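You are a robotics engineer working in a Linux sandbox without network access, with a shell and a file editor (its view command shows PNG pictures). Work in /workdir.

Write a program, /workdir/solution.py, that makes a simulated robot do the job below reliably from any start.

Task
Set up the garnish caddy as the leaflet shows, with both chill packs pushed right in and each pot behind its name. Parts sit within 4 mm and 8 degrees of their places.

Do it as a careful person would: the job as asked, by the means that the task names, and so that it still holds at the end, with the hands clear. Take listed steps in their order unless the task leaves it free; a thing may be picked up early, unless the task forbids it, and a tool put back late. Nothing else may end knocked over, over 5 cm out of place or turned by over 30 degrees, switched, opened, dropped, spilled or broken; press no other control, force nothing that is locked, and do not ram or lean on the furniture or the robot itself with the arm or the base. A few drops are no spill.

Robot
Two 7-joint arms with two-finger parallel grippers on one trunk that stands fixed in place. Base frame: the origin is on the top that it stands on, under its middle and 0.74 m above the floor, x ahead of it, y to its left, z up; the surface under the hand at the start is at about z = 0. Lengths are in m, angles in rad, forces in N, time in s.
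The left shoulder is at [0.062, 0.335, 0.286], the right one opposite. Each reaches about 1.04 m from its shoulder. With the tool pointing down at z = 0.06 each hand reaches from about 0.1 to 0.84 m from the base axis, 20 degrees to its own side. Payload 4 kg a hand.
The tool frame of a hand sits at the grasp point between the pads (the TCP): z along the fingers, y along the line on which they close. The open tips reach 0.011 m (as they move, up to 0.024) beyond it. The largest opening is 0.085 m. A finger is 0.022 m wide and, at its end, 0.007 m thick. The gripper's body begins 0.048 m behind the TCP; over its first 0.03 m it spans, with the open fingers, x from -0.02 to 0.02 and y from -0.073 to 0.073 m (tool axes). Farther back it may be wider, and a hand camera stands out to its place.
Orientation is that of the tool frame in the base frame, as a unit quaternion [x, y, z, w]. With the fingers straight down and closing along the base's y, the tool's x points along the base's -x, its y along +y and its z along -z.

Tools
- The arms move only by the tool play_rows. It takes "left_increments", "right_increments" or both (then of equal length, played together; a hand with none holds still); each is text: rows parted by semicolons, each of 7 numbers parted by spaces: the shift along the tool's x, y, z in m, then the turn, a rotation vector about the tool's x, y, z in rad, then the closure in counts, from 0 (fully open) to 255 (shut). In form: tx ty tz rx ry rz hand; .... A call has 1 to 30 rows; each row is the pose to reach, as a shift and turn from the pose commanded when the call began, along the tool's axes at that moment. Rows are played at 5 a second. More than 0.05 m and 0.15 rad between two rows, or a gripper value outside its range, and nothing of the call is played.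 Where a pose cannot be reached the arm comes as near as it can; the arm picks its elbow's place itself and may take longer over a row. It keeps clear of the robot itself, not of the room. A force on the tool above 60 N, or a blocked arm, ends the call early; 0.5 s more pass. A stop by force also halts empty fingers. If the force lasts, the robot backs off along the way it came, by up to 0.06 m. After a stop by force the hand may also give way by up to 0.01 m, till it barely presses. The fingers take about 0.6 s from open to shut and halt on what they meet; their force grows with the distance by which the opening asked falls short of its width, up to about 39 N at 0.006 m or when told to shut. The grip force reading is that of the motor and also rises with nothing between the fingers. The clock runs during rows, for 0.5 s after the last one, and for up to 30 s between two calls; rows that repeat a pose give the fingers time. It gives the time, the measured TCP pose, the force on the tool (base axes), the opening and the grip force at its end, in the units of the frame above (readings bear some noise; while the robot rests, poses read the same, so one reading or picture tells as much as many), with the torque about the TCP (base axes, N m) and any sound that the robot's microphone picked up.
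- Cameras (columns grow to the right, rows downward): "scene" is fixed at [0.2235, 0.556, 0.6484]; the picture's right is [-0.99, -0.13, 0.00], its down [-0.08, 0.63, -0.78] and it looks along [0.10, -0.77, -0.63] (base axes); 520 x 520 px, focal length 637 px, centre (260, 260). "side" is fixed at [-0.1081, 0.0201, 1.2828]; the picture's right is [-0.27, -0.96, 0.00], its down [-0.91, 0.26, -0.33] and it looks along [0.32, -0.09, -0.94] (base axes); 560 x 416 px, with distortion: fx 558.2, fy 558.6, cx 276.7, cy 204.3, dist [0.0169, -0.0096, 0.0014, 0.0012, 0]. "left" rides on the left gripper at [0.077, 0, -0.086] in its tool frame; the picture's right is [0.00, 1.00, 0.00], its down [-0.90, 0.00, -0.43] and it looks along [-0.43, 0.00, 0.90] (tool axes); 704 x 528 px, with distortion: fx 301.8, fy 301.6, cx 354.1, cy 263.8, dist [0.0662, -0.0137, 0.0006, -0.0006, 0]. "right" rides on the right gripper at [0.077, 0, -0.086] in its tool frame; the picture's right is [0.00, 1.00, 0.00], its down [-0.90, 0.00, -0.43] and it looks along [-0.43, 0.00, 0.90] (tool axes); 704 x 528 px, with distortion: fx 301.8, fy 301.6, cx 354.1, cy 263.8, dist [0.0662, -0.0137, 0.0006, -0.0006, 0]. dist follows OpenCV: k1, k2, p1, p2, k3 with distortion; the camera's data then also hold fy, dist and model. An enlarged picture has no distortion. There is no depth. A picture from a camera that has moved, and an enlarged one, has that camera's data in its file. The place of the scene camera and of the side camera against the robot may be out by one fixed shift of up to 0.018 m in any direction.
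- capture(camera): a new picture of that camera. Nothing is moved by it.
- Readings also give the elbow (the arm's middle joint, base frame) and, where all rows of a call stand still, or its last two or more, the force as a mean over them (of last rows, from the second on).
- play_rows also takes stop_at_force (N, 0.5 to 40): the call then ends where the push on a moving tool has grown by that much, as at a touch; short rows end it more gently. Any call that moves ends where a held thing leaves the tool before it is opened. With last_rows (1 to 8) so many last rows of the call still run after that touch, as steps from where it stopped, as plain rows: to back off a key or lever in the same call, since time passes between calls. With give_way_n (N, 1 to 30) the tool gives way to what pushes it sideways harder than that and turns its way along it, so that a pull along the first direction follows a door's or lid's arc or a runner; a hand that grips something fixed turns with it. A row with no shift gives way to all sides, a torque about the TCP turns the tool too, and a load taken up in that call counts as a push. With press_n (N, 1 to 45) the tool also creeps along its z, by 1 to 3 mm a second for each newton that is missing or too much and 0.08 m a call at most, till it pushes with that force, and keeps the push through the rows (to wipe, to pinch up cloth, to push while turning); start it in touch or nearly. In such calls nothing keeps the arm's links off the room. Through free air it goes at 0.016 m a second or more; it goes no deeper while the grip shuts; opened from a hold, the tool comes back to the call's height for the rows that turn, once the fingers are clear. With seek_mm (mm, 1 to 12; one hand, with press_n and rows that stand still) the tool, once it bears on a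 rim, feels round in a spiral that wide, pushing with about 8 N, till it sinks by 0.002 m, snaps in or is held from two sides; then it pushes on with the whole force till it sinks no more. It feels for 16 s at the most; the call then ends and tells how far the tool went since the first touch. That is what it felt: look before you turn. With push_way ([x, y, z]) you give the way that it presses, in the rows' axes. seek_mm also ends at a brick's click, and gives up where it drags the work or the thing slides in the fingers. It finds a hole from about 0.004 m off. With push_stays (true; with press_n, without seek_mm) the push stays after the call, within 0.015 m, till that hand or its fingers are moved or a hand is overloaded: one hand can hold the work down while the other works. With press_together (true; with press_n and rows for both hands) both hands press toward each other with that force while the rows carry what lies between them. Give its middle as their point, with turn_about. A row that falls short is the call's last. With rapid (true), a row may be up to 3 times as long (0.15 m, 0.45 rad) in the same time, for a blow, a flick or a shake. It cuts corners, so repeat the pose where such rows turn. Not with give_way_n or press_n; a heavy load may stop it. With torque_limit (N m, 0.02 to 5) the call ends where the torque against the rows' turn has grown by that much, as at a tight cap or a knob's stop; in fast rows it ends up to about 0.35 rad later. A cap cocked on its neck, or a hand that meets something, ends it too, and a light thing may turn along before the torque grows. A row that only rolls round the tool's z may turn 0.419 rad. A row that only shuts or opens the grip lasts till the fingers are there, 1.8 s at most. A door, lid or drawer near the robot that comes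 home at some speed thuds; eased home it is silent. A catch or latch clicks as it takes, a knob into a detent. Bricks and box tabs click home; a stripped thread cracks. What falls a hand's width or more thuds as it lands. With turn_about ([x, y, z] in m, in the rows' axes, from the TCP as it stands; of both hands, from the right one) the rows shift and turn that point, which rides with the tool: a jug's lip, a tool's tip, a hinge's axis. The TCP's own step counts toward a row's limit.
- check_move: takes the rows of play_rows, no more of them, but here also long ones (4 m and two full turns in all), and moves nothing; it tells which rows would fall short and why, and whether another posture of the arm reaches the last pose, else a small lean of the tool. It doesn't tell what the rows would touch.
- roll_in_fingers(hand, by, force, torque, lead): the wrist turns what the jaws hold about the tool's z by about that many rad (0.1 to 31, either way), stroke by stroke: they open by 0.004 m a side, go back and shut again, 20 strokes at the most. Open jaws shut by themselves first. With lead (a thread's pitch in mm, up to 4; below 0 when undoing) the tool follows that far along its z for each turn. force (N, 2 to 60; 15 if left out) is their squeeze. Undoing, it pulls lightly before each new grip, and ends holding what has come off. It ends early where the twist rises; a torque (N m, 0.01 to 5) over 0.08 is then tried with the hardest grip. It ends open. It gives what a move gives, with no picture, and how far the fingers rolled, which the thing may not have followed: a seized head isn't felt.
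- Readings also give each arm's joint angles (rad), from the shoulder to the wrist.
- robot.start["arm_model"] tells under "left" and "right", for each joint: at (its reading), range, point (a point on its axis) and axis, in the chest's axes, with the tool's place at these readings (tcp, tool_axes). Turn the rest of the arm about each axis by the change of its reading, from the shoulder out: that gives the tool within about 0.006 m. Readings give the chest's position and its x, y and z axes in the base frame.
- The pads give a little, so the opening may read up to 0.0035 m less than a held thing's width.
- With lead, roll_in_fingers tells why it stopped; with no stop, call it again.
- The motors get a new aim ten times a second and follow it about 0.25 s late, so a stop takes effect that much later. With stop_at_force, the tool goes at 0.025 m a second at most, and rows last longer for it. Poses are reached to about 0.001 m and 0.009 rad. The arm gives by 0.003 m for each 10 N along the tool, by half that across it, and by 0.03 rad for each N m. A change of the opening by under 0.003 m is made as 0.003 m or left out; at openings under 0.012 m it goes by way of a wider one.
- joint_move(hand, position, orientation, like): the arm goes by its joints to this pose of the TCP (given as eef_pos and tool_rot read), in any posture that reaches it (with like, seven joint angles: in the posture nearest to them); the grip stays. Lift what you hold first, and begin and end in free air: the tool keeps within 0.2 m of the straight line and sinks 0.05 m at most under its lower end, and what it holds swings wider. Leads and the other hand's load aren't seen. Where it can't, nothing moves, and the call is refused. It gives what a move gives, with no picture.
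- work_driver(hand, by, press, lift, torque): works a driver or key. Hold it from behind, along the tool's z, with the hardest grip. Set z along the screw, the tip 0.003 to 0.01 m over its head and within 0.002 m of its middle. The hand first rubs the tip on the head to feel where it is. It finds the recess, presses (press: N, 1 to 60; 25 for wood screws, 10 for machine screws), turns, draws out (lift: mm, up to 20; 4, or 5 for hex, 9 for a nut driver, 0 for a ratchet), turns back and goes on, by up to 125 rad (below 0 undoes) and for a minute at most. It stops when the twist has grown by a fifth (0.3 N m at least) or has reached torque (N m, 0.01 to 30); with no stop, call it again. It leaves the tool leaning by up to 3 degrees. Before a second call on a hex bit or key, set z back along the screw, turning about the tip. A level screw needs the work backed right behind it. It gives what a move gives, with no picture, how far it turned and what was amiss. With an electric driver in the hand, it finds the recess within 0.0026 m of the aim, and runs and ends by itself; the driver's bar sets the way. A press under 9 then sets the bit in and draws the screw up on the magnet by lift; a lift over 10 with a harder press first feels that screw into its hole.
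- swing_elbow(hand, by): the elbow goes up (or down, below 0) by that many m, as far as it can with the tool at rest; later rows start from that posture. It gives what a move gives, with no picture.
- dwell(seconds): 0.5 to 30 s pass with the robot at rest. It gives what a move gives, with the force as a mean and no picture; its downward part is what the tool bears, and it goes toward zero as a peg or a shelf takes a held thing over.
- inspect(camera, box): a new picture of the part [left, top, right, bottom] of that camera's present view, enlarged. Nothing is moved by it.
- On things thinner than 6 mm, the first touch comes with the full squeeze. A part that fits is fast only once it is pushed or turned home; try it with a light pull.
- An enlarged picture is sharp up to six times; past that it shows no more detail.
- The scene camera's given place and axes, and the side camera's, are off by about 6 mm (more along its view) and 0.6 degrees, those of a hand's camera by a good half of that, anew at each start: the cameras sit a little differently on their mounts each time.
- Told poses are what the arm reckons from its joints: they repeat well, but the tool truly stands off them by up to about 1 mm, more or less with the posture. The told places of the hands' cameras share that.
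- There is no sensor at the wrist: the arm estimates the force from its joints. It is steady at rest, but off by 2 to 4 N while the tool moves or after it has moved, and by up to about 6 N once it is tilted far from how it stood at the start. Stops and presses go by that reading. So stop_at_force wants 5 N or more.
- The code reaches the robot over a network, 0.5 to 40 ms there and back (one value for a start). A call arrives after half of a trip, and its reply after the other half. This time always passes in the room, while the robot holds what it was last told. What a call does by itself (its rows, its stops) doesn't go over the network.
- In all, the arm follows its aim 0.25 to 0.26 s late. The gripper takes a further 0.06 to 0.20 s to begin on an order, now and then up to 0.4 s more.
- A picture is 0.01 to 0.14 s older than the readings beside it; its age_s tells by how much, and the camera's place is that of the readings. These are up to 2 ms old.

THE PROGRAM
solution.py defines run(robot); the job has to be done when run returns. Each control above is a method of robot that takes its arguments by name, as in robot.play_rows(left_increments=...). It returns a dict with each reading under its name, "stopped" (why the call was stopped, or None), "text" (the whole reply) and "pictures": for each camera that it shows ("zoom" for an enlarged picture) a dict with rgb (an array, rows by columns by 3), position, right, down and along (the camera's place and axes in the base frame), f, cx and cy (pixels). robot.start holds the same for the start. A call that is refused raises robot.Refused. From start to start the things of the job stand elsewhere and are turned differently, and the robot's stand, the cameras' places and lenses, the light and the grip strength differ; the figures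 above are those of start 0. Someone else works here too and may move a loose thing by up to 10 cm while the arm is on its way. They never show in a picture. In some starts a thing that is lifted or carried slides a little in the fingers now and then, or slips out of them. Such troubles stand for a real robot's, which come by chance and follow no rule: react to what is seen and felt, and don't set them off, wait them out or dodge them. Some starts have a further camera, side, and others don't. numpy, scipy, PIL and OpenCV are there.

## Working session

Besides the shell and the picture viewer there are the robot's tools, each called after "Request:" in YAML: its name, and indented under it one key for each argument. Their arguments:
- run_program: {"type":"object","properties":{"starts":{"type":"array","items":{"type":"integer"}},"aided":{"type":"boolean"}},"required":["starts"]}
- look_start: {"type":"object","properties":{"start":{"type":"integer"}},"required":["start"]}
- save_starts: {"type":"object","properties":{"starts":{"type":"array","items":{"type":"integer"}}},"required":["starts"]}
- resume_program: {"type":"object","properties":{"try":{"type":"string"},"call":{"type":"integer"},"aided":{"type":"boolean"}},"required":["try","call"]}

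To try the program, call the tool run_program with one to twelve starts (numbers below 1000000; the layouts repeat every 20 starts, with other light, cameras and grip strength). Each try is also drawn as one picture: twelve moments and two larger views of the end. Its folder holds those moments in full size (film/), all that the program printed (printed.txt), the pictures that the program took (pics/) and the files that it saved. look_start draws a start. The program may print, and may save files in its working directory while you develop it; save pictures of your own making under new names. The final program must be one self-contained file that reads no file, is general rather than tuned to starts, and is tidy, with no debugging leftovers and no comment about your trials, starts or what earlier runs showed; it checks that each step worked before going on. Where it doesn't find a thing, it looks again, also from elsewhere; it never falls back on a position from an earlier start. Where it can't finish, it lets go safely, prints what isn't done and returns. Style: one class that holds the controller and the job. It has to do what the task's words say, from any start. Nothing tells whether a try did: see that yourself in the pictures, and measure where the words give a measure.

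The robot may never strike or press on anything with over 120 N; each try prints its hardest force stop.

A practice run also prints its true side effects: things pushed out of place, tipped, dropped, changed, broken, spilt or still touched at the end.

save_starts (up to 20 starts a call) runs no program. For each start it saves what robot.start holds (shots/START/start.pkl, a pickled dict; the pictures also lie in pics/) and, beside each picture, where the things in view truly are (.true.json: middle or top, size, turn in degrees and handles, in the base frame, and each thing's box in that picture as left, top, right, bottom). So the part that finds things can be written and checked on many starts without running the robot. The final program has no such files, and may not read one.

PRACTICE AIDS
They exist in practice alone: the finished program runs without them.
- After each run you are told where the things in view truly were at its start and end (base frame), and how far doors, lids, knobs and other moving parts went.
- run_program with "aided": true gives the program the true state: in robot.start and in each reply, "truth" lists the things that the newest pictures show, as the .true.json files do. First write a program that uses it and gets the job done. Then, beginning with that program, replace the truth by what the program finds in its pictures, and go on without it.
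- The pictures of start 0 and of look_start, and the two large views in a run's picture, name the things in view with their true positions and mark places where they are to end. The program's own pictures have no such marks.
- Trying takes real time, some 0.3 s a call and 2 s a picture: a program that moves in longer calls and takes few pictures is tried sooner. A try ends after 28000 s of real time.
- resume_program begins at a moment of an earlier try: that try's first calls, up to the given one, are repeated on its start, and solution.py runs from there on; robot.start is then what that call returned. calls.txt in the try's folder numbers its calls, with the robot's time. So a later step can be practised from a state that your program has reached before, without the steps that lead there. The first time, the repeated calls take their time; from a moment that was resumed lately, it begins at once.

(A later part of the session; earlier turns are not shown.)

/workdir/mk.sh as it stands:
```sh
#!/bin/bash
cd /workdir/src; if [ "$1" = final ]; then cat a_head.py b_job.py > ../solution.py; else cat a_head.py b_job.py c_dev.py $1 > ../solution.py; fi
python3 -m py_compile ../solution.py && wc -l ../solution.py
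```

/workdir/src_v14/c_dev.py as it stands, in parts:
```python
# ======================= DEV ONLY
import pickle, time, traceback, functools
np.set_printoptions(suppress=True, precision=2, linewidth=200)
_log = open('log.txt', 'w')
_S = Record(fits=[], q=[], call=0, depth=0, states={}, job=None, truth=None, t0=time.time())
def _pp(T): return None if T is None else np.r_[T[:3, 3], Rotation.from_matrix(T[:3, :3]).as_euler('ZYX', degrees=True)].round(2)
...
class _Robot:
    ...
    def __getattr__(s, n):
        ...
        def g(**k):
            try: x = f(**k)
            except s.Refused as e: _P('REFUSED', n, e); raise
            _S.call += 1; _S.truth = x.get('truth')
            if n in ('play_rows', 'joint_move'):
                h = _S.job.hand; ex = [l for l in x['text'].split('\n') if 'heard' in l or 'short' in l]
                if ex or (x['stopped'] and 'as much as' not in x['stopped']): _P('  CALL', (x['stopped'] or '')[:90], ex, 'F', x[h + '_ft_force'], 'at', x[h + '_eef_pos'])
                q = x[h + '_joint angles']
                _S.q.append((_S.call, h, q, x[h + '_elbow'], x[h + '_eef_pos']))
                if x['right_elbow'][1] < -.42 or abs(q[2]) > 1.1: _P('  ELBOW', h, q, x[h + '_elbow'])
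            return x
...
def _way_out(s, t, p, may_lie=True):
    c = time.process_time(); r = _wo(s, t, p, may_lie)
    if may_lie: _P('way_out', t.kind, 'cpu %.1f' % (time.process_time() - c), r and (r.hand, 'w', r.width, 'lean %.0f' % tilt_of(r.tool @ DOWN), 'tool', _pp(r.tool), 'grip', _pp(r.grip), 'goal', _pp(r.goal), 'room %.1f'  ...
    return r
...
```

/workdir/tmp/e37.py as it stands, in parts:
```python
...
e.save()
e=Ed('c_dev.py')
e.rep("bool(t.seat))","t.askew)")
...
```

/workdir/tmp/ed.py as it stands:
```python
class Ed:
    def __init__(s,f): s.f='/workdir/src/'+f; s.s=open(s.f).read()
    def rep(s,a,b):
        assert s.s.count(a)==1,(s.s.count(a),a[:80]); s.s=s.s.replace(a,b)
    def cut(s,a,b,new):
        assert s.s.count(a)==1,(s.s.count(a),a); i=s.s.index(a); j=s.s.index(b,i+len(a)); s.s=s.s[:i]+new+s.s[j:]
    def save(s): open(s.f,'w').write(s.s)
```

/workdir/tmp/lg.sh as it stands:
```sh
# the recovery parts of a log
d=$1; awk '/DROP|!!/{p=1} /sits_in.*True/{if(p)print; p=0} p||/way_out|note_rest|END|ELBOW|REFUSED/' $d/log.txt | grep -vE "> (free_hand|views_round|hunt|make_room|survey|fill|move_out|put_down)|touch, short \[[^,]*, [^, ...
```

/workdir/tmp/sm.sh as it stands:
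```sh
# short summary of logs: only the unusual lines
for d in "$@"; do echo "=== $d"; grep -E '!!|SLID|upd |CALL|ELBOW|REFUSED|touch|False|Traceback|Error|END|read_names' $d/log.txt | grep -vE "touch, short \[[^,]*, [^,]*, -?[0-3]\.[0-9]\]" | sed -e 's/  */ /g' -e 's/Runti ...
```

View /workdir/tmp/m.png

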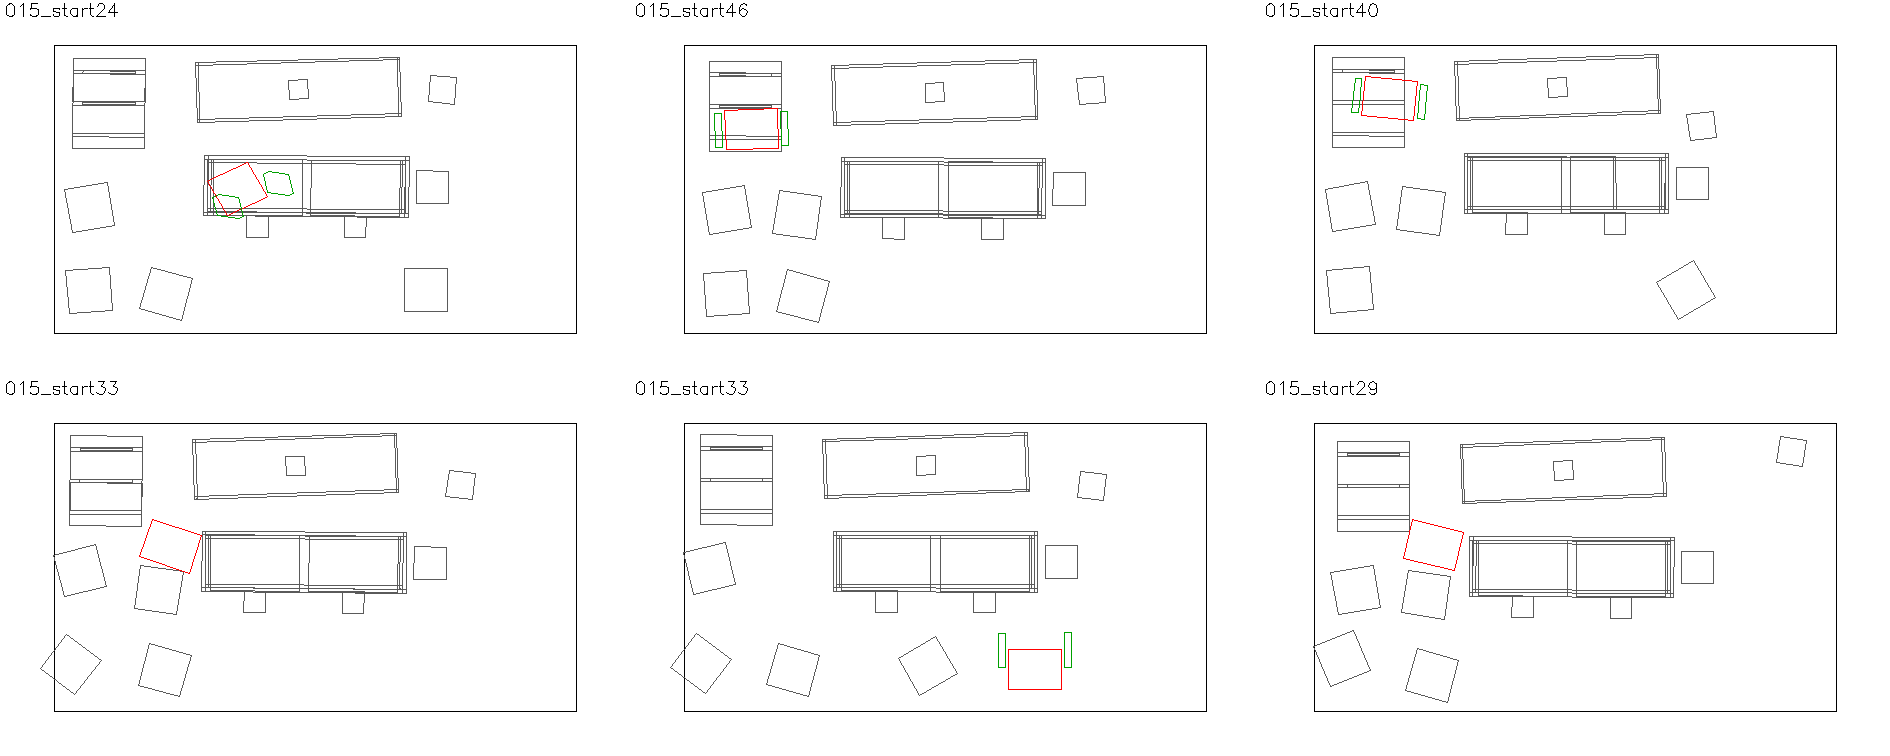

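```bash
cd /workdir/tmp; cat > e47.py <<'EOF'
from ed import Ed
c=Ed('c_dev.py')
c.rep('''            _S.call += 1; _S.truth = x.get('truth')
''','''            _S.call += 1; _S.truth = x.get('truth')
            if x.get('t', 0) > _S.cap: raise Exception('DEV CAP')
''')
c.rep("_S = Record(fits=[],","_S = Record(cap=2000, fits=[],")
c.rep("import pickle, time, traceback, functools","import pickle, time, traceback, functools, warnings\nwarnings.filterwarnings('ignore', 'Gimbal')")
c.rep("'room %.1f' % r.room))","'room %.1f' % r.room, 'scr' * int(r.scrapes)))")
c.save()
EOF
python3 e47.py; (timeout 550 python3 fake.py 3 0.05 0.1 0 1 2 3 4 > f1.txt 2>&1 &) ; timeout 550 python3 fake.py 3 0.05 0.1 5 6 7 8 9 > f2.txt 2>&1; sleep 20; cat f1.txt f2.txt | cut -c1-150
```

```text
== 0 The garnish caddy is set up. calls 197 pics 121 cpu 14
     move pick cup left 29.3 lean 0>0 to tilt 0
     move olive pot left 48 lean 0>0 to tilt 0
     drop chill pack [ 391. -307.   12.  -61.    0.    0.]
== 1 The garnish caddy is set up. calls 226 pics 136 cpu 15
     move pick cup left 29.3 lean 0>0 to tilt 0
     drop chill pack [ 443. -322.   12.  -82.    0.    0.]
     drop olive pot [ 193.  125.   36. -100.   -0.  -90.]
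     move olive pot right 48 lean 30>60 to tilt 0
== 2 The garnish caddy is set up. calls 172 pics 106 cpu 12
     move pick cup left 29.3 lean 0>0 to tilt 0
== 3 The garnish caddy is set up. calls 172 pics 111 cpu 8
     moved cherry pot
     moved lemon pot
     moved hood
     drop hood [458. -12.  12. -86.   0.   0.]
== 4 The garnish caddy is set up. calls 212 pics 126 cpu 12
     move pick cup left 29.3 lean 0>0 to tilt 0
     drop lemon pot [220. 110.  36.  88.  90.   0.]
     move lemon pot right 48 lean 30>60 to tilt 0
== 5 The garnish caddy is set up. calls 215 pics 126 cpu 12
     move pick cup left 29.3 lean 0>0 to tilt 0
     drop olive pot [ 229.   76.   36. -112.    0.   90.]
     move olive pot right 48 lean 30>60 to tilt 0
     moved hood
== 6 The garnish caddy is set up. calls 210 pics 126 cpu 13
     move pick cup left 29.3 lean 0>0 to tilt 0
     moved hood
     drop lemon pot [305. 204.  36.  -7.   0.  90.]
     move lemon pot right 48 lean 30>60 to tilt 0
== 7 The garnish caddy is set up. calls 153 pics 101 cpu 6
     moved onion pot
== 8 The garnish caddy is set up. calls 166 pics 106 cpu 12
     move pick cup left 29.3 lean 0>0 to tilt 0
== 9 The garnish caddy is set up. calls 183 pics 116 cpu 11
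     move pick cup left 29.3 lean 0>0 to tilt 0
     drop chill pack [ 234. -303.   12.  -72.    0.    0.]
```

```bash
cd /workdir; cp -r src src_v15; ./mk.sh
```

```text
1951 ../solution.py
```

Request:
run_program:
  starts: [100,101,102,103,104,105,106,107,108,109,110,111]

```text
start 100: the program ran to its end; ended at 803 s after 464 calls; force stops 0; side effects: none; picture: runs/016_start100/film.png
truly, at the start (base frame, m): chill pack middle [0.275, -0.332, 0.02], turned -94.0 degrees; chill pack middle [0.393, -0.334, 0.02], turned -86.0 degrees; divider middle [0.415, 0.125, 0.039], turned 0.0 degrees; divider middle [0.45, 0.125, 0.039], turned 0.0 degrees; divider middle [0.485, 0.125, 0.039], turned 0.0 degrees; cherry pot middle [0.335, 0.145, 0.037], turned -80.0 degrees; olive pot middle [0.257, 0.042, 0.037], turned -56.0 degrees; lemon pot middle [0.243, 0.145, 0.037], turned -85.0 degrees; onion pot middle [0.33, 0.067, 0.037], turned -98.0 degrees; clear hood middle [0.467, -0.085, 0.042], turned -88.0 degrees; pick cup middle [0.25, -0.161, 0.046], turned 166.0 degrees; divider block middle [0.45, 0.125, 0.022], turned -90.0 degrees; garnish caddy middle [0.36, -0.118, 0.04], turned -90.0 degrees; grey prep board middle [0.355, -0.105, 0.006], turned -90.0 degrees; caddy leaflet middle [0.625, -0.105, 0.133], turned -90.0 degrees
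truly, at the end (base frame, m): chill pack middle [0.346, -0.149, 0.026], turned -90.0 degrees; chill pack middle [0.346, -0.041, 0.026], turned -90.0 degrees; divider middle [0.361, -0.148, 0.062], turned -90.0 degrees; divider middle [0.36, -0.095, 0.062], turned -90.0 degrees; divider middle [0.36, -0.041, 0.062], turned -90.0 degrees; cherry pot middle [0.36, -0.015, 0.065], turned 180.0 degrees; olive pot middle [0.36, -0.069, 0.065], turned -90.0 degrees; lemon pot middle [0.36, -0.122, 0.065], turned 180.0 degrees; onion pot middle [0.36, -0.176, 0.065], turned -90.0 degrees; clear hood middle [0.361, -0.094, 0.092], turned -90.0 degrees; pick cup middle [0.361, -0.235, 0.052], turned 164.0 degrees; divider block middle [0.449, 0.125, 0.022], turned -90.0 degrees
The garnish caddy is set up.

start 101: the program ran to its end; ended at 716 s after 414 calls; force stops 0; side effects: none; picture: runs/016_start101/film.png
truly, at the start (base frame, m): chill pack middle [0.275, -0.282, 0.02], turned -94.0 degrees; chill pack middle [0.393, -0.284, 0.02], turned -86.0 degrees; divider middle [0.415, 0.175, 0.039], turned 0.0 degrees; divider middle [0.45, 0.175, 0.039], turned 0.0 degrees; divider middle [0.485, 0.175, 0.039], turned 0.0 degrees; cherry pot middle [0.335, 0.195, 0.037], turned -80.0 degrees; olive pot middle [0.24, 0.11, 0.037], turned -105.0 degrees; lemon pot middle [0.259, 0.196, 0.037], turned -108.0 degrees; onion pot middle [0.33, 0.117, 0.037], turned -98.0 degrees; clear hood middle [0.467, -0.035, 0.042], turned -88.0 degrees; pick cup middle [0.262, -0.126, 0.046], turned 156.0 degrees; divider block middle [0.45, 0.175, 0.022], turned -90.0 degrees; garnish caddy middle [0.36, -0.068, 0.04], turned -90.0 degrees; grey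 prep board middle [0.355, -0.055, 0.006], turned -90.0 degrees; caddy leaflet middle [0.625, -0.055, 0.133], turned -90.0 degrees
truly, at the end (base frame, m): chill pack middle [0.346, -0.099, 0.026], turned -90.0 degrees; chill pack middle [0.346, 0.009, 0.026], turned -90.0 degrees; divider middle [0.36, -0.098, 0.062], turned -90.0 degrees; divider middle [0.36, -0.044, 0.062], turned -90.0 degrees; divider middle [0.361, 0.009, 0.062], turned -90.0 degrees; cherry pot middle [0.36, 0.034, 0.065], turned -90.0 degrees; olive pot middle [0.36, -0.018, 0.065], turned 180.0 degrees; lemon pot middle [0.36, -0.072, 0.065], turned -179.0 degrees; onion pot middle [0.36, -0.126, 0.065], turned -90.0 degrees; clear hood middle [0.361, -0.045, 0.092], turned -90.0 degrees; pick cup middle [0.36, -0.185, 0.052], turned 165.0 degrees; divider block middle [0.45, 0.175, 0.022], turned -90.0 degrees
The garnish caddy is set up.

start 102: the program ran to its end; ended at 864 s after 479 calls; force stops 0; side effects: none; picture: runs/016_start102/film.png
truly, at the start (base frame, m): chill pack middle [0.225, -0.282, 0.02], turned -94.0 degrees; chill pack middle [0.344, -0.33, 0.02], turned 5.0 degrees; divider middle [0.365, 0.175, 0.039], turned 0.0 degrees; divider middle [0.4, 0.175, 0.039], turned 0.0 degrees; divider middle [0.435, 0.175, 0.039], turned 0.0 degrees; cherry pot middle [0.285, 0.195, 0.037], turned -80.0 degrees; olive pot middle [0.172, 0.093, 0.037], turned -176.0 degrees; lemon pot middle [0.195, 0.176, 0.037], turned 141.0 degrees; onion pot middle [0.28, 0.117, 0.037], turned -98.0 degrees; clear hood middle [0.417, -0.035, 0.042], turned -88.0 degrees; pick cup middle [0.201, -0.129, 0.046], turned -152.0 degrees; caddy leaflet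 middle [0.575, -0.055, 0.133], turned -90.0 degrees; divider block middle [0.4, 0.175, 0.022], turned -90.0 degrees; garnish caddy middle [0.31, -0.068, 0.04], turned -90.0 degrees; grey prep board middle [0.305, -0.055, 0.006], turned -90.0 degrees
truly, at the end (base frame, m): chill pack middle [0.296, -0.099, 0.026], turned -90.0 degrees; chill pack middle [0.296, 0.01, 0.026], turned -90.0 degrees; divider middle [0.311, -0.099, 0.062], turned -91.0 degrees; divider middle [0.31, -0.045, 0.062], turned -90.0 degrees; divider middle [0.31, 0.009, 0.062], turned -90.0 degrees; cherry pot middle [0.311, 0.035, 0.065], turned -90.0 degrees; olive pot middle [0.31, -0.018, 0.065], turned 180.0 degrees; lemon pot middle [0.309, -0.071, 0.065], turned 90.0 degrees; onion pot middle [0.309, -0.125, 0.065], turned 90.0 degrees; clear hood middle [0.31, -0.045, 0.092], turned -90.0 degrees; pick cup middle [0.31, -0.185, 0.052], turned -132.0 degrees; divider block middle [0.4, 0.175, 0.022], turned -90.0 degrees
The garnish caddy is set up.

start 103: the program ran to its end; ended at 844 s after 455 calls; force stops 0; side effects: none; picture: runs/016_start103/film.png
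truly, at the start (base frame, m): chill pack middle [0.267, -0.286, 0.02], turned -23.0 degrees; chill pack middle [0.393, -0.284, 0.02], turned -86.0 degrees; divider middle [0.415, 0.175, 0.039], turned 0.0 degrees; divider middle [0.45, 0.175, 0.039], turned 0.0 degrees; divider middle [0.485, 0.175, 0.039], turned 0.0 degrees; cherry pot middle [0.325, 0.213, 0.037], turned -156.0 degrees; olive pot middle [0.24, 0.11, 0.037], turned -105.0 degrees; lemon pot middle [0.243, 0.195, 0.037], turned -85.0 degrees; onion pot middle [0.33, 0.117, 0.037], turned -98.0 degrees; clear hood middle [0.467, -0.035, 0.042], turned -88.0 degrees; pick cup middle [0.484, -0.304, 0.046], turned -44.0 degrees; garnish caddy middle [0.36, -0.068, 0.04], turned -90.0 degrees; divider block middle [0.45, 0.175, 0.022], turned -90.0 degrees; caddy leaflet middle [0.625, -0.055, 0.133], turned -90.0 degrees; grey prep board middle [0.355, -0.055, 0.006], turned -90.0 degrees
truly, at the end (base frame, m): chill pack middle [0.346, -0.1, 0.026], turned -90.0 degrees; chill pack middle [0.346, 0.009, 0.026], turned -90.0 degrees; divider middle [0.361, -0.098, 0.062], turned -90.0 degrees; divider middle [0.36, -0.045, 0.062], turned -91.0 degrees; divider middle [0.36, 0.009, 0.062], turned -90.0 degrees; cherry pot middle [0.36, 0.034, 0.065], turned 180.0 degrees; olive pot middle [0.36, -0.019, 0.065], turned -90.0 degrees; lemon pot middle [0.36, -0.072, 0.065], turned 180.0 degrees; onion pot middle [0.36, -0.125, 0.065], turned -90.0 degrees; clear hood middle [0.361, -0.045, 0.092], turned -90.0 degrees; pick cup middle [0.36, -0.185, 0.052], turned -9.0 degrees; divider block middle [0.45, 0.175, 0.022], turned -90.0 degrees
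The garnish caddy is set up.

start 104: the program ran to its end; ended at 701 s after 409 calls; force stops 0; side effects: none; picture: runs/016_start104/film.png
truly, at the start (base frame, m): chill pack middle [0.225, -0.332, 0.02], turned -94.0 degrees; chill pack middle [0.343, -0.334, 0.02], turned -86.0 degrees; divider middle [0.365, 0.125, 0.039], turned 0.0 degrees; divider middle [0.4, 0.125, 0.039], turned 0.0 degrees; divider middle [0.435, 0.125, 0.039], turned 0.0 degrees; cherry pot middle [0.285, 0.145, 0.037], turned -80.0 degrees; olive pot middle [0.19, 0.06, 0.037], turned -105.0 degrees; lemon pot middle [0.193, 0.145, 0.037], turned -85.0 degrees; onion pot middle [0.28, 0.067, 0.037], turned -98.0 degrees; clear hood middle [0.417, -0.085, 0.042], turned -88.0 degrees; pick cup middle [0.179, -0.102, 0.046], turned 72.0 degrees; divider block middle [0.4, 0.125, 0.022], turned -90.0 degrees; caddy leaflet middle [0.575, -0.105, 0.133], turned -90.0 degrees; garnish caddy middle [0.31, -0.118, 0.04], turned -90.0 degrees; grey prep board middle [0.305, -0.105, 0.006], turned -90.0 degrees
truly, at the end (base frame, m): chill pack middle [0.296, -0.15, 0.026], turned -90.0 degrees; chill pack middle [0.297, -0.041, 0.026], turned -90.0 degrees; divider middle [0.31, -0.148, 0.062], turned -90.0 degrees; divider middle [0.31, -0.095, 0.062], turned -90.0 degrees; divider middle [0.311, -0.041, 0.062], turned -90.0 degrees; cherry pot middle [0.311, -0.015, 0.065], turned 180.0 degrees; olive pot middle [0.31, -0.068, 0.065], turned 180.0 degrees; lemon pot middle [0.31, -0.122, 0.065], turned 180.0 degrees; onion pot middle [0.31, -0.176, 0.065], turned 90.0 degrees; clear hood middle [0.311, -0.095, 0.092], turned -90.0 degrees; pick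 cup middle [0.31, -0.235, 0.052], turned 56.0 degrees; divider block middle [0.4, 0.125, 0.022], turned -90.0 degrees
The garnish caddy is set up.

start 105: the program ran to its end; ended at 838 s after 465 calls; force stops 0; side effects: none; picture: runs/016_start105/film.png
truly, at the start (base frame, m): chill pack middle [0.275, -0.282, 0.02], turned -94.0 degrees; chill pack middle [0.418, -0.314, 0.02], turned 151.0 degrees; divider middle [0.415, 0.175, 0.039], turned 0.0 degrees; divider middle [0.45, 0.175, 0.039], turned 0.0 degrees; divider middle [0.485, 0.175, 0.039], turned 0.0 degrees; cherry pot middle [0.335, 0.195, 0.037], turned -80.0 degrees; olive pot middle [0.24, 0.11, 0.037], turned -105.0 degrees; lemon pot middle [0.243, 0.195, 0.037], turned -85.0 degrees; onion pot middle [0.33, 0.117, 0.037], turned -98.0 degrees; clear hood middle [0.467, -0.035, 0.042], turned -88.0 degrees; pick cup middle [0.286, -0.078, 0.046], turned -8.0 degrees; caddy leaflet middle [0.625, -0.055, 0.133], turned -90.0 degrees; garnish caddy middle [0.36, -0.068, 0.04], turned -90.0 degrees; grey prep board middle [0.355, -0.055, 0.006], turned -90.0 degrees; divider block middle [0.45, 0.175, 0.022], turned -90.0 degrees
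truly, at the end (base frame, m): chill pack middle [0.346, -0.099, 0.026], turned -90.0 degrees; chill pack middle [0.346, 0.01, 0.026], turned -90.0 degrees; divider middle [0.361, -0.098, 0.062], turned -90.0 degrees; divider middle [0.361, -0.044, 0.062], turned -90.0 degrees; divider middle [0.36, 0.009, 0.062], turned -90.0 degrees; cherry pot middle [0.36, 0.036, 0.065], turned -180.0 degrees; olive pot middle [0.36, -0.019, 0.065], turned -180.0 degrees; lemon pot middle [0.361, -0.072, 0.065], turned -180.0 degrees; onion pot middle [0.36, -0.126, 0.065], turned -90.0 degrees; clear hood middle [0.361, -0.045, 0.092], turned -90.0 degrees; pick cup middle [0.361, -0.185, 0.052], turned -3.0 degrees; divider block middle [0.451, 0.175, 0.022], turned -90.0 degrees
The garnish caddy is set up.

start 106: the program ran to its end; ended at 648 s after 395 calls; force stops 0; side effects: none; picture: runs/016_start106/film.png
truly, at the start (base frame, m): chill pack middle [0.275, -0.282, 0.02], turned -94.0 degrees; chill pack middle [0.393, -0.284, 0.02], turned -86.0 degrees; divider middle [0.415, 0.175, 0.039], turned 0.0 degrees; divider middle [0.45, 0.175, 0.039], turned 0.0 degrees; divider middle [0.485, 0.175, 0.039], turned 0.0 degrees; cherry pot middle [0.335, 0.195, 0.037], turned -80.0 degrees; olive pot middle [0.24, 0.11, 0.037], turned -105.0 degrees; lemon pot middle [0.243, 0.195, 0.037], turned -85.0 degrees; onion pot middle [0.33, 0.117, 0.037], turned -98.0 degrees; clear hood middle [0.467, -0.035, 0.042], turned -88.0 degrees; pick cup middle [0.298, -0.103, 0.046], turned 0.0 degrees; divider block middle [0.45, 0.175, 0.022], turned -90.0 degrees; garnish caddy middle [0.36, -0.068, 0.04], turned -90.0 degrees; caddy leaflet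 middle [0.625, -0.055, 0.133], turned -90.0 degrees; grey prep board middle [0.355, -0.055, 0.006], turned -90.0 degrees
truly, at the end (base frame, m): chill pack middle [0.346, -0.1, 0.026], turned -90.0 degrees; chill pack middle [0.346, 0.01, 0.026], turned -90.0 degrees; divider middle [0.361, -0.098, 0.062], turned -90.0 degrees; divider middle [0.36, -0.045, 0.062], turned -90.0 degrees; divider middle [0.361, 0.009, 0.062], turned -90.0 degrees; cherry pot middle [0.36, 0.034, 0.065], turned 180.0 degrees; olive pot middle [0.36, -0.019, 0.065], turned 180.0 degrees; lemon pot middle [0.36, -0.072, 0.065], turned 180.0 degrees; onion pot middle [0.36, -0.125, 0.065], turned -90.0 degrees; clear hood middle [0.361, -0.046, 0.092], turned -90.0 degrees; pick cup middle [0.36, -0.185, 0.052], turned 14.0 degrees; divider block middle [0.45, 0.175, 0.022], turned -90.0 degrees
The garnish caddy is set up.

start 107: the program ran to its end; ended at 608 s after 374 calls; force stops 0; side effects: none; picture: runs/016_start107/film.png
truly, at the start (base frame, m): chill pack middle [0.275, -0.282, 0.02], turned -94.0 degrees; chill pack middle [0.393, -0.284, 0.02], turned -86.0 degrees; divider middle [0.415, 0.175, 0.039], turned 0.0 degrees; divider middle [0.45, 0.175, 0.039], turned 0.0 degrees; divider middle [0.485, 0.175, 0.039], turned 0.0 degrees; cherry pot middle [0.335, 0.195, 0.037], turned -80.0 degrees; olive pot middle [0.227, 0.125, 0.037], turned 108.0 degrees; lemon pot middle [0.243, 0.195, 0.037], turned -85.0 degrees; onion pot middle [0.33, 0.117, 0.037], turned -98.0 degrees; clear hood middle [0.467, -0.035, 0.042], turned -88.0 degrees; pick cup middle [0.488, -0.202, 0.046], turned -179.0 degrees; divider block middle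 [0.45, 0.175, 0.022], turned -90.0 degrees; garnish caddy middle [0.36, -0.068, 0.04], turned -90.0 degrees; grey prep board middle [0.355, -0.055, 0.006], turned -90.0 degrees; caddy leaflet middle [0.625, -0.055, 0.133], turned -90.0 degrees
truly, at the end (base frame, m): chill pack middle [0.346, -0.099, 0.026], turned -90.0 degrees; chill pack middle [0.346, 0.009, 0.026], turned -90.0 degrees; divider middle [0.361, -0.098, 0.062], turned -90.0 degrees; divider middle [0.36, -0.045, 0.062], turned -90.0 degrees; divider middle [0.36, 0.009, 0.062], turned -90.0 degrees; cherry pot middle [0.36, 0.036, 0.065], turned 180.0 degrees; olive pot middle [0.36, -0.018, 0.065], turned 90.0 degrees; lemon pot middle [0.361, -0.072, 0.065], turned 179.0 degrees; onion pot middle [0.359, -0.125, 0.065], turned -90.0 degrees; clear hood middle [0.361, -0.045, 0.092], turned -90.0 degrees; pick cup middle [0.36, -0.185, 0.052], turned -156.0 degrees; divider block middle [0.45, 0.175, 0.022], turned -90.0 degrees
The garnish caddy is set up.

start 108: the program ran to its end; ended at 701 s after 411 calls; force stops 0; side effects: none; picture: runs/016_start108/film.png
truly, at the start (base frame, m): chill pack middle [0.275, -0.282, 0.02], turned -94.0 degrees; chill pack middle [0.393, -0.284, 0.02], turned -86.0 degrees; divider middle [0.415, 0.175, 0.039], turned 0.0 degrees; divider middle [0.45, 0.175, 0.039], turned 0.0 degrees; divider middle [0.485, 0.175, 0.039], turned 0.0 degrees; cherry pot middle [0.335, 0.195, 0.037], turned -80.0 degrees; olive pot middle [0.24, 0.11, 0.037], turned -105.0 degrees; lemon pot middle [0.256, 0.191, 0.037], turned -118.0 degrees; onion pot middle [0.33, 0.117, 0.037], turned -98.0 degrees; clear hood middle [0.468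, -0.021, 0.042], turned -84.0 degrees; pick cup middle [0.225, -0.084, 0.046], turned 124.0 degrees; divider block middle [0.45, 0.175, 0.022], turned -90.0 degrees; garnish caddy middle [0.36, -0.068, 0.04], turned -90.0 degrees; caddy leaflet middle [0.625, -0.055, 0.133], turned -90.0 degrees; grey prep board middle [0.355, -0.055, 0.006], turned -90.0 degrees
truly, at the end (base frame, m): chill pack middle [0.346, -0.1, 0.026], turned -90.0 degrees; chill pack middle [0.346, 0.01, 0.026], turned -90.0 degrees; divider middle [0.361, -0.098, 0.062], turned -90.0 degrees; divider middle [0.361, -0.045, 0.062], turned -90.0 degrees; divider middle [0.361, 0.009, 0.062], turned -90.0 degrees; cherry pot middle [0.36, 0.035, 0.065], turned -180.0 degrees; olive pot middle [0.36, -0.019, 0.065], turned -180.0 degrees; lemon pot middle [0.36, -0.072, 0.065], turned 180.0 degrees; onion pot middle [0.361, -0.125, 0.065], turned -90.0 degrees; clear hood middle [0.361, -0.045, 0.092], turned -90.0 degrees; pick cup middle [0.36, -0.185, 0.052], turned 134.0 degrees; divider block middle [0.45, 0.175, 0.022], turned -90.0 degrees
The garnish caddy is set up.

start 109: the program ran to its end; ended at 2000 s after 829 calls; force stops 0; side effects: none; picture: runs/016_start109/film.png
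truly, at the start (base frame, m): chill pack middle [0.275, -0.282, 0.02], turned -94.0 degrees; chill pack middle [0.393, -0.284, 0.02], turned -86.0 degrees; divider middle [0.415, 0.175, 0.039], turned 0.0 degrees; divider middle [0.45, 0.175, 0.039], turned 0.0 degrees; divider middle [0.485, 0.175, 0.039], turned 0.0 degrees; cherry pot middle [0.335, 0.195, 0.037], turned -80.0 degrees; olive pot middle [0.24, 0.11, 0.037], turned -105.0 degrees; lemon pot middle [0.259, 0.21, 0.037], turned -68.0 degrees; onion pot middle [0.33, 0.117, 0.037], turned -98.0 degrees; clear hood middle [0.467, -0.035, 0.042], turned -88.0 degrees; pick cup middle [0.274, -0.095, 0.046], turned 84.0 degrees; caddy leaflet middle [0.625, -0.055, 0.133], turned -90.0 degrees; garnish caddy middle [0.36, -0.068, 0.04], turned -90.0 degrees; divider block middle [0.45, 0.175, 0.022], turned -90.0 degrees; grey prep board middle [0.355, -0.055, 0.006], turned -90.0 degrees
truly, at the end (base frame, m): chill pack middle [0.346, -0.099, 0.026], turned -90.0 degrees; chill pack middle [0.346, 0.009, 0.026], turned -90.0 degrees; divider middle [0.36, -0.098, 0.062], turned -90.0 degrees; divider middle [0.36, -0.045, 0.062], turned -90.0 degrees; divider middle [0.36, 0.009, 0.062], turned -90.0 degrees; cherry pot middle [0.361, 0.035, 0.065], turned -180.0 degrees; olive pot middle [0.36, -0.018, 0.065], turned -180.0 degrees; lemon pot middle [0.36, -0.073, 0.065], turned -90.0 degrees; onion pot middle [0.36, -0.125, 0.065], turned -90.0 degrees; clear hood middle [0.467, -0.035, 0.042], turned -88.0 degrees; pick cup middle [0.36, -0.185, 0.052], turned 89.0 degrees; garnish caddy middle [0.36, -0.068, 0.04], turned -90.0 degrees; grey prep board middle [0.355, -0.055, 0.006], turned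 -90.0 degrees; caddy leaflet middle [0.625, -0.055, 0.133], turned -90.0 degrees; divider block middle [0.45, 0.175, 0.022], turned -90.0 degrees
Traceback (most recent call last):
  File "solution.py", line 1949, in run
    try: j.run()
         ~~~~~^^
  File "solution.py", line 1833, in run
    self.set_right()
    ~~~~~~~~~~~~~~^^
  File "solution.py", line 1604, in set_right
    self.hunt(thing)
    ~~~~~~~~~^^^^^^^
  File "solution.py", line 1881, in g
    try: r = f(s, *a, **k)
             ~^^^^^^^^^^^^
  File "solution.py", line 1183, in hunt
    views = self.views_round(place)
  File "solution.py", line 1881, in g
    try: r = f(s, *a, **k)
             ~^^^^^^^^^^^^
  File "solution.py", line 1167, in views_round
    self.travel(tool)
    ~~~~~~~~~~~^^^^^^
  File "solution.py", line 1004, in travel
    self.rise(SWING_HEIGHT)
    ~~~~~~~~~^^^^^^^^^^^^^^
  File "solution.py", line 993, in rise
    self.play(gentle + self.path(gentle[-1], shifted(tool, UP * lift), 30) + [
    ~~~~~~~~~^^^^^^^^^^^^^^^^^^^^^^^^^^^^^^^^^^^^^^^^^^^^^^^^^^^^^^^^^^^^^^^^^
  File "solution.py", line 952, in play
    self.now = self.robot.play_rows(**{self.hand + '_increments': '; '.join(rows)}, **options)
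               ~~~~~~~~~~~~~~~~~~~~^^^^^^^^^^^^^^^^^^^^^^^^^^^^^^^^^^^^^^^^^^^^^^^^^^^^^^^^^^^
  File "solution.py", line 1868, in g
    if x.get('t', 0) > _S.cap: raise Exception('DEV CAP')
                               ^^^^^^^^^^^^^^^^^^^^^^^^^^
Exception: DEV CAP

start 110: the program ran to its end; ended at 645 s after 383 calls; force stops 0; side effects: none; picture: runs/016_start110/film.png
truly, at the start (base frame, m): chill pack middle [0.275, -0.282, 0.02], turned -94.0 degrees; chill pack middle [0.393, -0.284, 0.02], turned -86.0 degrees; divider middle [0.415, 0.175, 0.039], turned 0.0 degrees; divider middle [0.45, 0.175, 0.039], turned 0.0 degrees; divider middle [0.485, 0.175, 0.039], turned 0.0 degrees; cherry pot middle [0.317, 0.19, 0.037], turned -84.0 degrees; olive pot middle [0.24, 0.11, 0.037], turned -105.0 degrees; lemon pot middle [0.243, 0.195, 0.037], turned -85.0 degrees; onion pot middle [0.33, 0.117, 0.037], turned -98.0 degrees; clear hood middle [0.471, -0.008, 0.042], turned 93.0 degrees; pick cup middle [0.203, -0.008, 0.046], turned -33.0 degrees; divider block middle [0.45, 0.175, 0.022], turned -90.0 degrees; garnish caddy middle [0.36, -0.068, 0.04], turned -90.0 degrees; caddy leaflet middle [0.625, -0.055, 0.133], turned -90.0 degrees; grey prep board middle [0.355, -0.055, 0.006], turned -90.0 degrees
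truly, at the end (base frame, m): chill pack middle [0.346, -0.099, 0.026], turned -90.0 degrees; chill pack middle [0.346, 0.01, 0.026], turned -90.0 degrees; divider middle [0.36, -0.098, 0.062], turned -90.0 degrees; divider middle [0.36, -0.045, 0.062], turned -90.0 degrees; divider middle [0.361, 0.009, 0.062], turned -90.0 degrees; cherry pot middle [0.361, 0.036, 0.065], turned 90.0 degrees; olive pot middle [0.36, -0.019, 0.065], turned -180.0 degrees; lemon pot middle [0.36, -0.072, 0.065], turned 180.0 degrees; onion pot middle [0.36, -0.126, 0.065], turned -90.0 degrees; clear hood middle [0.361, -0.045, 0.092], turned 90.0 degrees; pick cup middle [0.36, -0.185, 0.052], turned -72.0 degrees; divider block middle [0.45, 0.175, 0.022], turned -90.0 degrees
The garnish caddy is set up.

start 111: the program ran to its end; ended at 744 s after 432 calls; force stops 0; side effects: none; picture: runs/016_start111/film.png
truly, at the start (base frame, m): chill pack middle [0.275, -0.282, 0.02], turned -94.0 degrees; chill pack middle [0.412, -0.303, 0.02], turned 97.0 degrees; divider middle [0.415, 0.175, 0.039], turned 0.0 degrees; divider middle [0.45, 0.175, 0.039], turned 0.0 degrees; divider middle [0.485, 0.175, 0.039], turned 0.0 degrees; cherry pot middle [0.335, 0.195, 0.037], turned -80.0 degrees; olive pot middle [0.229, 0.098, 0.037], turned 125.0 degrees; lemon pot middle [0.243, 0.195, 0.037], turned -85.0 degrees; onion pot middle [0.33, 0.117, 0.037], turned -98.0 degrees; clear hood middle [0.467, -0.035, 0.042], turned -88.0 degrees; pick cup middle [0.249, -0.131, 0.046], turned -177.0 degrees; garnish caddy middle [0.36, -0.068, 0.04], turned -90.0 degrees; caddy leaflet middle [0.625, -0.055, 0.133], turned -90.0 degrees; grey prep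 board middle [0.355, -0.055, 0.006], turned -90.0 degrees; divider block middle [0.45, 0.175, 0.022], turned -90.0 degrees
truly, at the end (base frame, m): chill pack middle [0.346, -0.099, 0.026], turned -90.0 degrees; chill pack middle [0.346, 0.009, 0.026], turned -90.0 degrees; divider middle [0.36, -0.098, 0.062], turned -90.0 degrees; divider middle [0.36, -0.045, 0.062], turned -90.0 degrees; divider middle [0.361, 0.009, 0.062], turned -90.0 degrees; cherry pot middle [0.361, 0.035, 0.065], turned -90.0 degrees; olive pot middle [0.36, -0.019, 0.065], turned -180.0 degrees; lemon pot middle [0.36, -0.073, 0.065], turned 180.0 degrees; onion pot middle [0.36, -0.126, 0.065], turned -90.0 degrees; clear hood middle [0.361, -0.045, 0.092], turned -90.0 degrees; pick cup middle [0.36, -0.185, 0.052], turned -171.0 degrees; divider block middle [0.45, 0.175, 0.022], turned -90.0 degrees
The garnish caddy is set up.
```

```bash
cd /workdir; N=14 bash tmp/sm.sh runs/016_start10[0-8] runs/016_start11? | grep -v read_names
```

```text
=== runs/016_start100
[125 253s] check_grip olive pot SLID [ 8.2 -0.1 -19.3 0.3 -0.6 -0.1] [0.01, 0.01, 0.2, 0.38, 0.29, 0.66, 0.67] 
[262 459s] CALL stopped in row 5 (right hand): the held thing left the tool; the commanded pose is now the [] F [0.2, 2.3, 1.4] at [0.4858, 0.1248, 0.1111]
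[262 461s] !! fill ('the divider slipped out of the fingers')
[464 803s] END real 1376 cpu 113
=== runs/016_start101
[259 472s] feel touch, short [0.9, -0.3, -14.9]
[259 472s] !! pick ('the fingers met something over the cherry pot')
[264 488s] upd cherry pot [363.37 183.5 11.99 9.83] was [333.82 193.89 11.99 9.82]
[414 716s] END real 1258 cpu 89
=== runs/016_start102
[74 179s] CALL stopped in row 6 (left hand): the held thing left the tool; the commanded pose is now the [] F [1.0, 0.1, -0.2] at [0.1888, -0.2793, 0.0903]
[74 181s] !! put_down ('the chill pack slipped out of the fingers')
[172 378s] check_grip chill pack SLID [ -0.1 -6.6 -19.3 0.1 0.2 -14.9] [0.01, 0.23, 0.91, 0.91, 0.91, 0.91, 0.91] 
[172 378s] !! put_down ('the chill pack cannot be set down as it is held')
[208 447s] ELBOW left [2.053, 0.489, 1.213, 2.066, -0.56, 0.97, -0.545] [-0.0251, 0.1459, 0.6548]
[209 449s] ELBOW left [2.135, 0.415, 1.292, 1.998, -0.457, 1.07, -0.639] [-0.0249, 0.176, 0.6679]
[479 864s] END real 1461 cpu 120
=== runs/016_start103
[32 91s] !! pick ('the chill pack is not between the fingers')
[37 111s] upd chill pack [ 255.11 -236.6 11.95 -24.73] was [ 267.7 -286.38 11.9 -22.77]
[117 261s] CALL stopped in row 7 (right hand): the held thing left the tool; the commanded pose is now the [] F [2.3, 0.1, -1.1] at [0.3573, -0.2869, 0.1115]
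[117 263s] !! put_down ('the chill pack slipped out of the fingers')
[195 399s] CALL stopped in row 5 (right hand): the held thing left the tool; the commanded pose is now the [] F [0.1, -0.1, -2.0] at [0.4158, 0.1742, 0.1185]
[195 401s] !! fill ('the divider slipped out of the fingers')
[455 844s] END real 1414 cpu 123
=== runs/016_start104
[174 343s] upd block [398.65 125.88 11.87 90.11] was [402.79 124.35 12. 89.54]
[409 701s] END real 1243 cpu 90
=== runs/016_start105
[125 248s] check_grip chill pack SLID [ 0.1 -0.2 -2.3 -0.1 -0. -3.3] [0.52, 0.92, 0.92, 0.92, 0.92, 0.92, 0.92] 
[175 318s] check_grip divider SLID [-0. -0.1 -3.3 -0. 0. 0.1] [0.52, 1.0, 1.0, 0.85, 1.0, 0.94, 1.0] 
[227 390s] check_grip divider SLID [-0.1 -0.2 -6.2 -0. -0. -0.5] [0.43, 0.8, 1.0, 1.0, 1.0, 1.0, 1.0] 
[308 521s] CALL stopped in row 6 (right hand): the held thing left the tool; the commanded pose is now the [] F [0.0, 2.2, -0.7] at [0.284, 0.1004, 0.1603]
[308 522s] !! fill ('the lemon pot slipped out of the fingers')
[338 604s] !! pick ('the lemon pot is not between the fingers')
[343 621s] upd lemon pot [228.15 196.28 11.99 74.5 ] was [270.97 142.64 12.06 73.9 ]
[446 791s] sits_in hood False [ -0.21 0.25 3.19 179.93 -0.08 4. ] sup 0.79/1.00
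[465 838s] END real 1419 cpu 125
=== runs/016_start106
[395 648s] END real 1167 cpu 82
=== runs/016_start107
[294 487s] upd onion pot [331.65 119.44 12.01 81.35] was [329.72 115.83 12.04 81.79]
[374 608s] END real 1076 cpu 64
=== runs/016_start108
[411 701s] END real 1236 cpu 92
=== runs/016_start110
[93 200s] feel touch, short [-0.6, -0.2, -13.3]
[93 200s] !! pick ('the fingers met something over the chill pack')
[98 213s] upd chill pack [ 340.56 -280.26 11.95 -87.1 ] was [ 393.59 -283.66 11.91 -85.96]
[383 645s] END real 1154 cpu 79
=== runs/016_start111
[255 445s] upd pick cup LOST was [ 484.84 -195.2 11.99 1.7 ]
[285 492s] upd pick cup [ 485.58 -195.76 12. -0.03] was [ 484.84 -195.2 11.99 1.7 ]
[432 744s] END real 1312 cpu 101
```

```bash
cd /workdir; N=70 W=200 bash tmp/lg.sh runs/016_start109
```

```text
[23 60s] way_out pick cup cpu 2.7 ('left' 'w' 29.3 'lean 0' 'tool' [ 274.21 -95.03 39.81 -94.94 -0.  -180. ]) 'grip' [ 0.  0.  27.81 -105.  0.  180. ]) 'goal' [ 478.22 -202.6  12.  -0.25 0.  0. ]) 'ro
[60 159s] note_rest pick cup [ 477.83 -203.16 12. -5.4 0. 0. ] tilt 0 upright None 
[376 680s] !! fill ('the pick cup slipped out of the fingers')
[396 730s] fallen_pose 5 views None cpu 1.9
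[412 782s] fallen_pose 5 views None cpu 2.0
[432 855s] fallen_pose 5 views None cpu 1.9
[450 899s] fallen_pose 5 views None cpu 1.8
[468 951s] fallen_pose 5 views None cpu 1.4
[486 1013s] fallen_pose 5 views None cpu 1.2
[503 1053s] fallen_pose 5 views None cpu 1.5
[503 1053s] !! hunt ('the pick cup is not to be seen')
[522 1104s] fallen_pose 5 views None cpu 1.7
[538 1156s] fallen_pose 5 views None cpu 1.8
[558 1226s] fallen_pose 5 views None cpu 1.6
[576 1271s] fallen_pose 5 views None cpu 1.8
[594 1322s] fallen_pose 5 views None cpu 1.7
[612 1384s] fallen_pose 5 views None cpu 1.2
[629 1424s] fallen_pose 5 views None cpu 1.7
[629 1424s] !! hunt ('the pick cup is not to be seen')
[648 1474s] fallen_pose 5 views None cpu 1.7
[664 1525s] fallen_pose 5 views None cpu 1.1
[684 1592s] fallen_pose 5 views None cpu 1.0
[702 1633s] fallen_pose 5 views None cpu 1.3
[720 1683s] fallen_pose 5 views None cpu 2.1
[738 1744s] fallen_pose 5 views None cpu 1.1
[755 1784s] fallen_pose 5 views None cpu 1.8
[755 1784s] !! hunt ('the pick cup is not to be seen')
[774 1834s] fallen_pose 5 views None cpu 1.4
[790 1882s] fallen_pose 5 views None cpu 1.3
[810 1952s] fallen_pose 5 views None cpu 1.8
[828 1996s] fallen_pose 5 views None cpu 1.1
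[829 1996s] !! views_round Exception('DEV CAP')
[829 1996s] Traceback (most recent call last):
 File "solution.py" line 1949 in run
 try: j.run()
 ~~~~~^^
 File "solution.py" line 1833 in run
 self.set_right()
 ~~~~~~~~~~~~~~^^
 File "solution.py" line 1604 in set_right
 self.hunt(thing)
 ~~~~~~~~~^^^^^^^
 File "solution.py" line 1881 in g
 try: r = f(s *a **k)
 ~^^^^^^^^^^^^
 File "solution.py" line 1183 in hunt
 views = self.views_round(place)
 File "solution.py" line 1881 in g
 try: r = f(s *a **k)
 ~^^^^^^^^^^^^
 File "solution.py" line 1167 in views_round
 self.travel(tool)
 ~~~~~~~~~~~^^^^^^
 File "solution.py" line 1004 in travel
 self.rise(SWING_HEIGHT)
 ~~~~~~~~~^^^^^^^^^^^^^^
 File "solution.py" line 993 in rise
 self.play(gentle + self.path(gentle[-1] shifted(tool UP * lift) 30) + [
 ~~~~~~~~~^^^^^^^^^^^^^^^^^^^^^^^^^^^^^^^^^^^^^^^^^^^^^^^^^^^^^^^^^^^^^^^^^
 shifted(tool UP * lift)] * 2)
 ^^^^^^^^^^^^^^^^^^^^^^^^^^^^^^
 File "solution.py" line 952 in play
 self.now = self.robot.play_rows(**{self.hand + '_increments': '; '.join(rows)} **options)
 ~~~~~~~~~~~~~~~~~~~~^^^^^^^^^^^^^^^^^^^^^^^^^^^^^^^^^^^^^^^^^^^^^^^^^^^^^^^^^^^
 File "solution.py" line 1868 in g
 if x.get('t' 0) > _S.cap: raise Exception('DEV CAP')
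 ^^^^^^^^^^^^^^^^^^^^^^^^^^
Exception: DEV CAP

[829 1996s] END real 2908 cpu 353
```

```bash
cd /workdir; grep -n -B14 -A6 "pick cup slipped" runs/016_start109/log.txt | sed -e 's/  */ /g' | cut -c1-220; grep -B12 -A8 "sits_in hood False" runs/016_start105/log.txt | sed -e 's/  */ /g' | cut -c1-200; grep -E "upd pick cup|note_rest pick" -B2 -A1 runs/016_start111/log.txt | sed -e 's/  */ /g' | cut -c1-200; grep -A3 "way_out pick cup" runs/016_start10[0-9]/log.txt | grep -E "check_grip|shut" | head -5;  grep -B3 "note_rest pick cup" runs/016_start10[0-9]/log.txt | grep -c fallen_pose
```

```text
77-[325 599s] check_caddy [360.56 -43.66 11.95 -90.22] sup 0.92/0.46
78-[334 612s] sits_in lemon pot True [ 0.97 -0.01 -0.47 89.89 -0.14 -0.41] sup 0.94/0.61
79-[334 612s] > fill right onion pot
80-[334 612s] > pick right onion pot
81-[345 626s] < pick right grip [ -0.82 -0.33 53.18 179.98 0.1 179.76] sup 0.93/1.00 w 48.1
82-[349 632s] check_grip onion pot [0.96, 0.96] 
83-[349 632s] check_caddy [361.11 -43.5 11.98 -90.18] sup 0.89/0.43
84-[358 645s] sits_in onion pot True [ -0.83 0.1 0.01 -179.83 -0.17 0.3 ] sup 0.76/0.77
85-[358 645s] > fill right pick cup
86-[358 645s] > pick right pick cup
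87-[371 674s] < pick right grip [ -0.26 -0.24 45.94 75. -0.32 179.47] sup 0.60/1.00 w 29.3
88-[375 678s] check_grip pick cup [0.6, 0.62, 0.62, 0.62, 0.62, 0.62, 0.62] 
89-[375 678s] check_caddy [360.83 -44.1 11.92 -90.13] sup 0.89/0.29
90-[376 678s] CALL stopped in row 6 (right hand): the held thing left the tool; the commanded pose is now the [] F [-0.1, 0.5, -0.9] at [0.3605, -0.1842, 0.1104]
91:[376 680s] !! fill RuntimeError('the pick cup slipped out of the fingers')
92-[376 680s] > free_hand right
93-[378 684s] > hunt right pick cup
94-[378 684s] > views_round right
95-[396 730s] fallen_pose 5 views None cpu 1.9
96-[396 730s] > views_round right
97-[412 782s] fallen_pose 5 views None cpu 2.0
[394 704s] sits_in onion pot True [ -0.02 -0.31 -0.24 -179.69 -0.16 0.22] sup 0.75/0.75
[394 704s] > fill right pick cup
[394 704s] > pick right pick cup
[407 733s] < pick right grip [ 0.66 -0.05 45.7 75. 0.3 179.8 ] sup 0.63/1.00 w 29.9
[411 737s] check_grip pick cup [0.65, 0.66, 0.66, 0.66, 0.66, 0.66, 0.65] 
[411 737s] check_caddy [360.85 -44.34 11.94 -89.91] sup 0.90/0.31
[420 750s] sits_in pick cup True [ -0.15 1.53 1.33 104.97 -1.14 -0.65] sup 0.82/0.78
[420 750s] > fill right hood
[420 750s] > pick right hood
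[433 769s] < pick right grip [ -0.48 -0.12 66.07 -89.91 -0.22 -179.65] sup 0.83/0.82 w 22.0
[437 774s] check_grip hood [0.79, 0.82, 0.82, 0.82, 0.83, 0.82, 0.83] 
[437 774s] check_caddy [360.59 -44.44 12.09 -89.82] sup 0.93/0.34
[446 791s] sits_in hood False [ -0.21 0.25 3.19 179.93 -0.08 4. ] sup 0.79/1.00
[446 791s] > views_round right
[463 829s] sits_in hood True [ -0.33 0.49 0.58 180. -0.04 0.05] sup 0.96/1.00
[465 838s] END real 1419 cpu 125
[43 99s] > views_round left
[60 162s] fallen_pose 5 views [ 484.37 -195.31 13.45 7.47 0.53 0.4 ] cpu 1.8
[60 162s] note_rest pick cup [ 484.71 -195.51 12. 7.47 0. 0. ] tilt 0 upright None 
[60 162s] > pick left chill pack
--
[251 432s] sits_in divider True [ -0.24 1.19 -0.4 179.69 0.07 -1.16] sup 0.93/1.00
[251 432s] > fill left cherry pot
[255 445s] upd pick cup LOST was [ 484.84 -195.2 11.99 1.7 ]
[256 445s] read_names [-80.4, -26.8, 26.8, 80.4]
--
[282 482s] sits_in cherry pot True [ 0.82 0.11 0.04 90.11 -0.02 -0.39] sup 0.94/0.62
[282 482s] > survey left
[285 492s] upd pick cup [ 485.58 -195.76 12. -0.03] was [ 484.84 -195.2 11.99 1.7 ]
[285 492s] > fill left olive pot
runs/016_start100/log.txt-[33 80s]    shut_on pick cup w 30.0
runs/016_start101/log.txt-[33 78s]    shut_on pick cup w 29.9
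runs/016_start102/log.txt-[33 79s]    shut_on pick cup w 29.2
runs/016_start104/log.txt-[33 81s]    shut_on pick cup w 29.5
runs/016_start105/log.txt-[33 80s]    shut_on pick cup w 29.6
6
```

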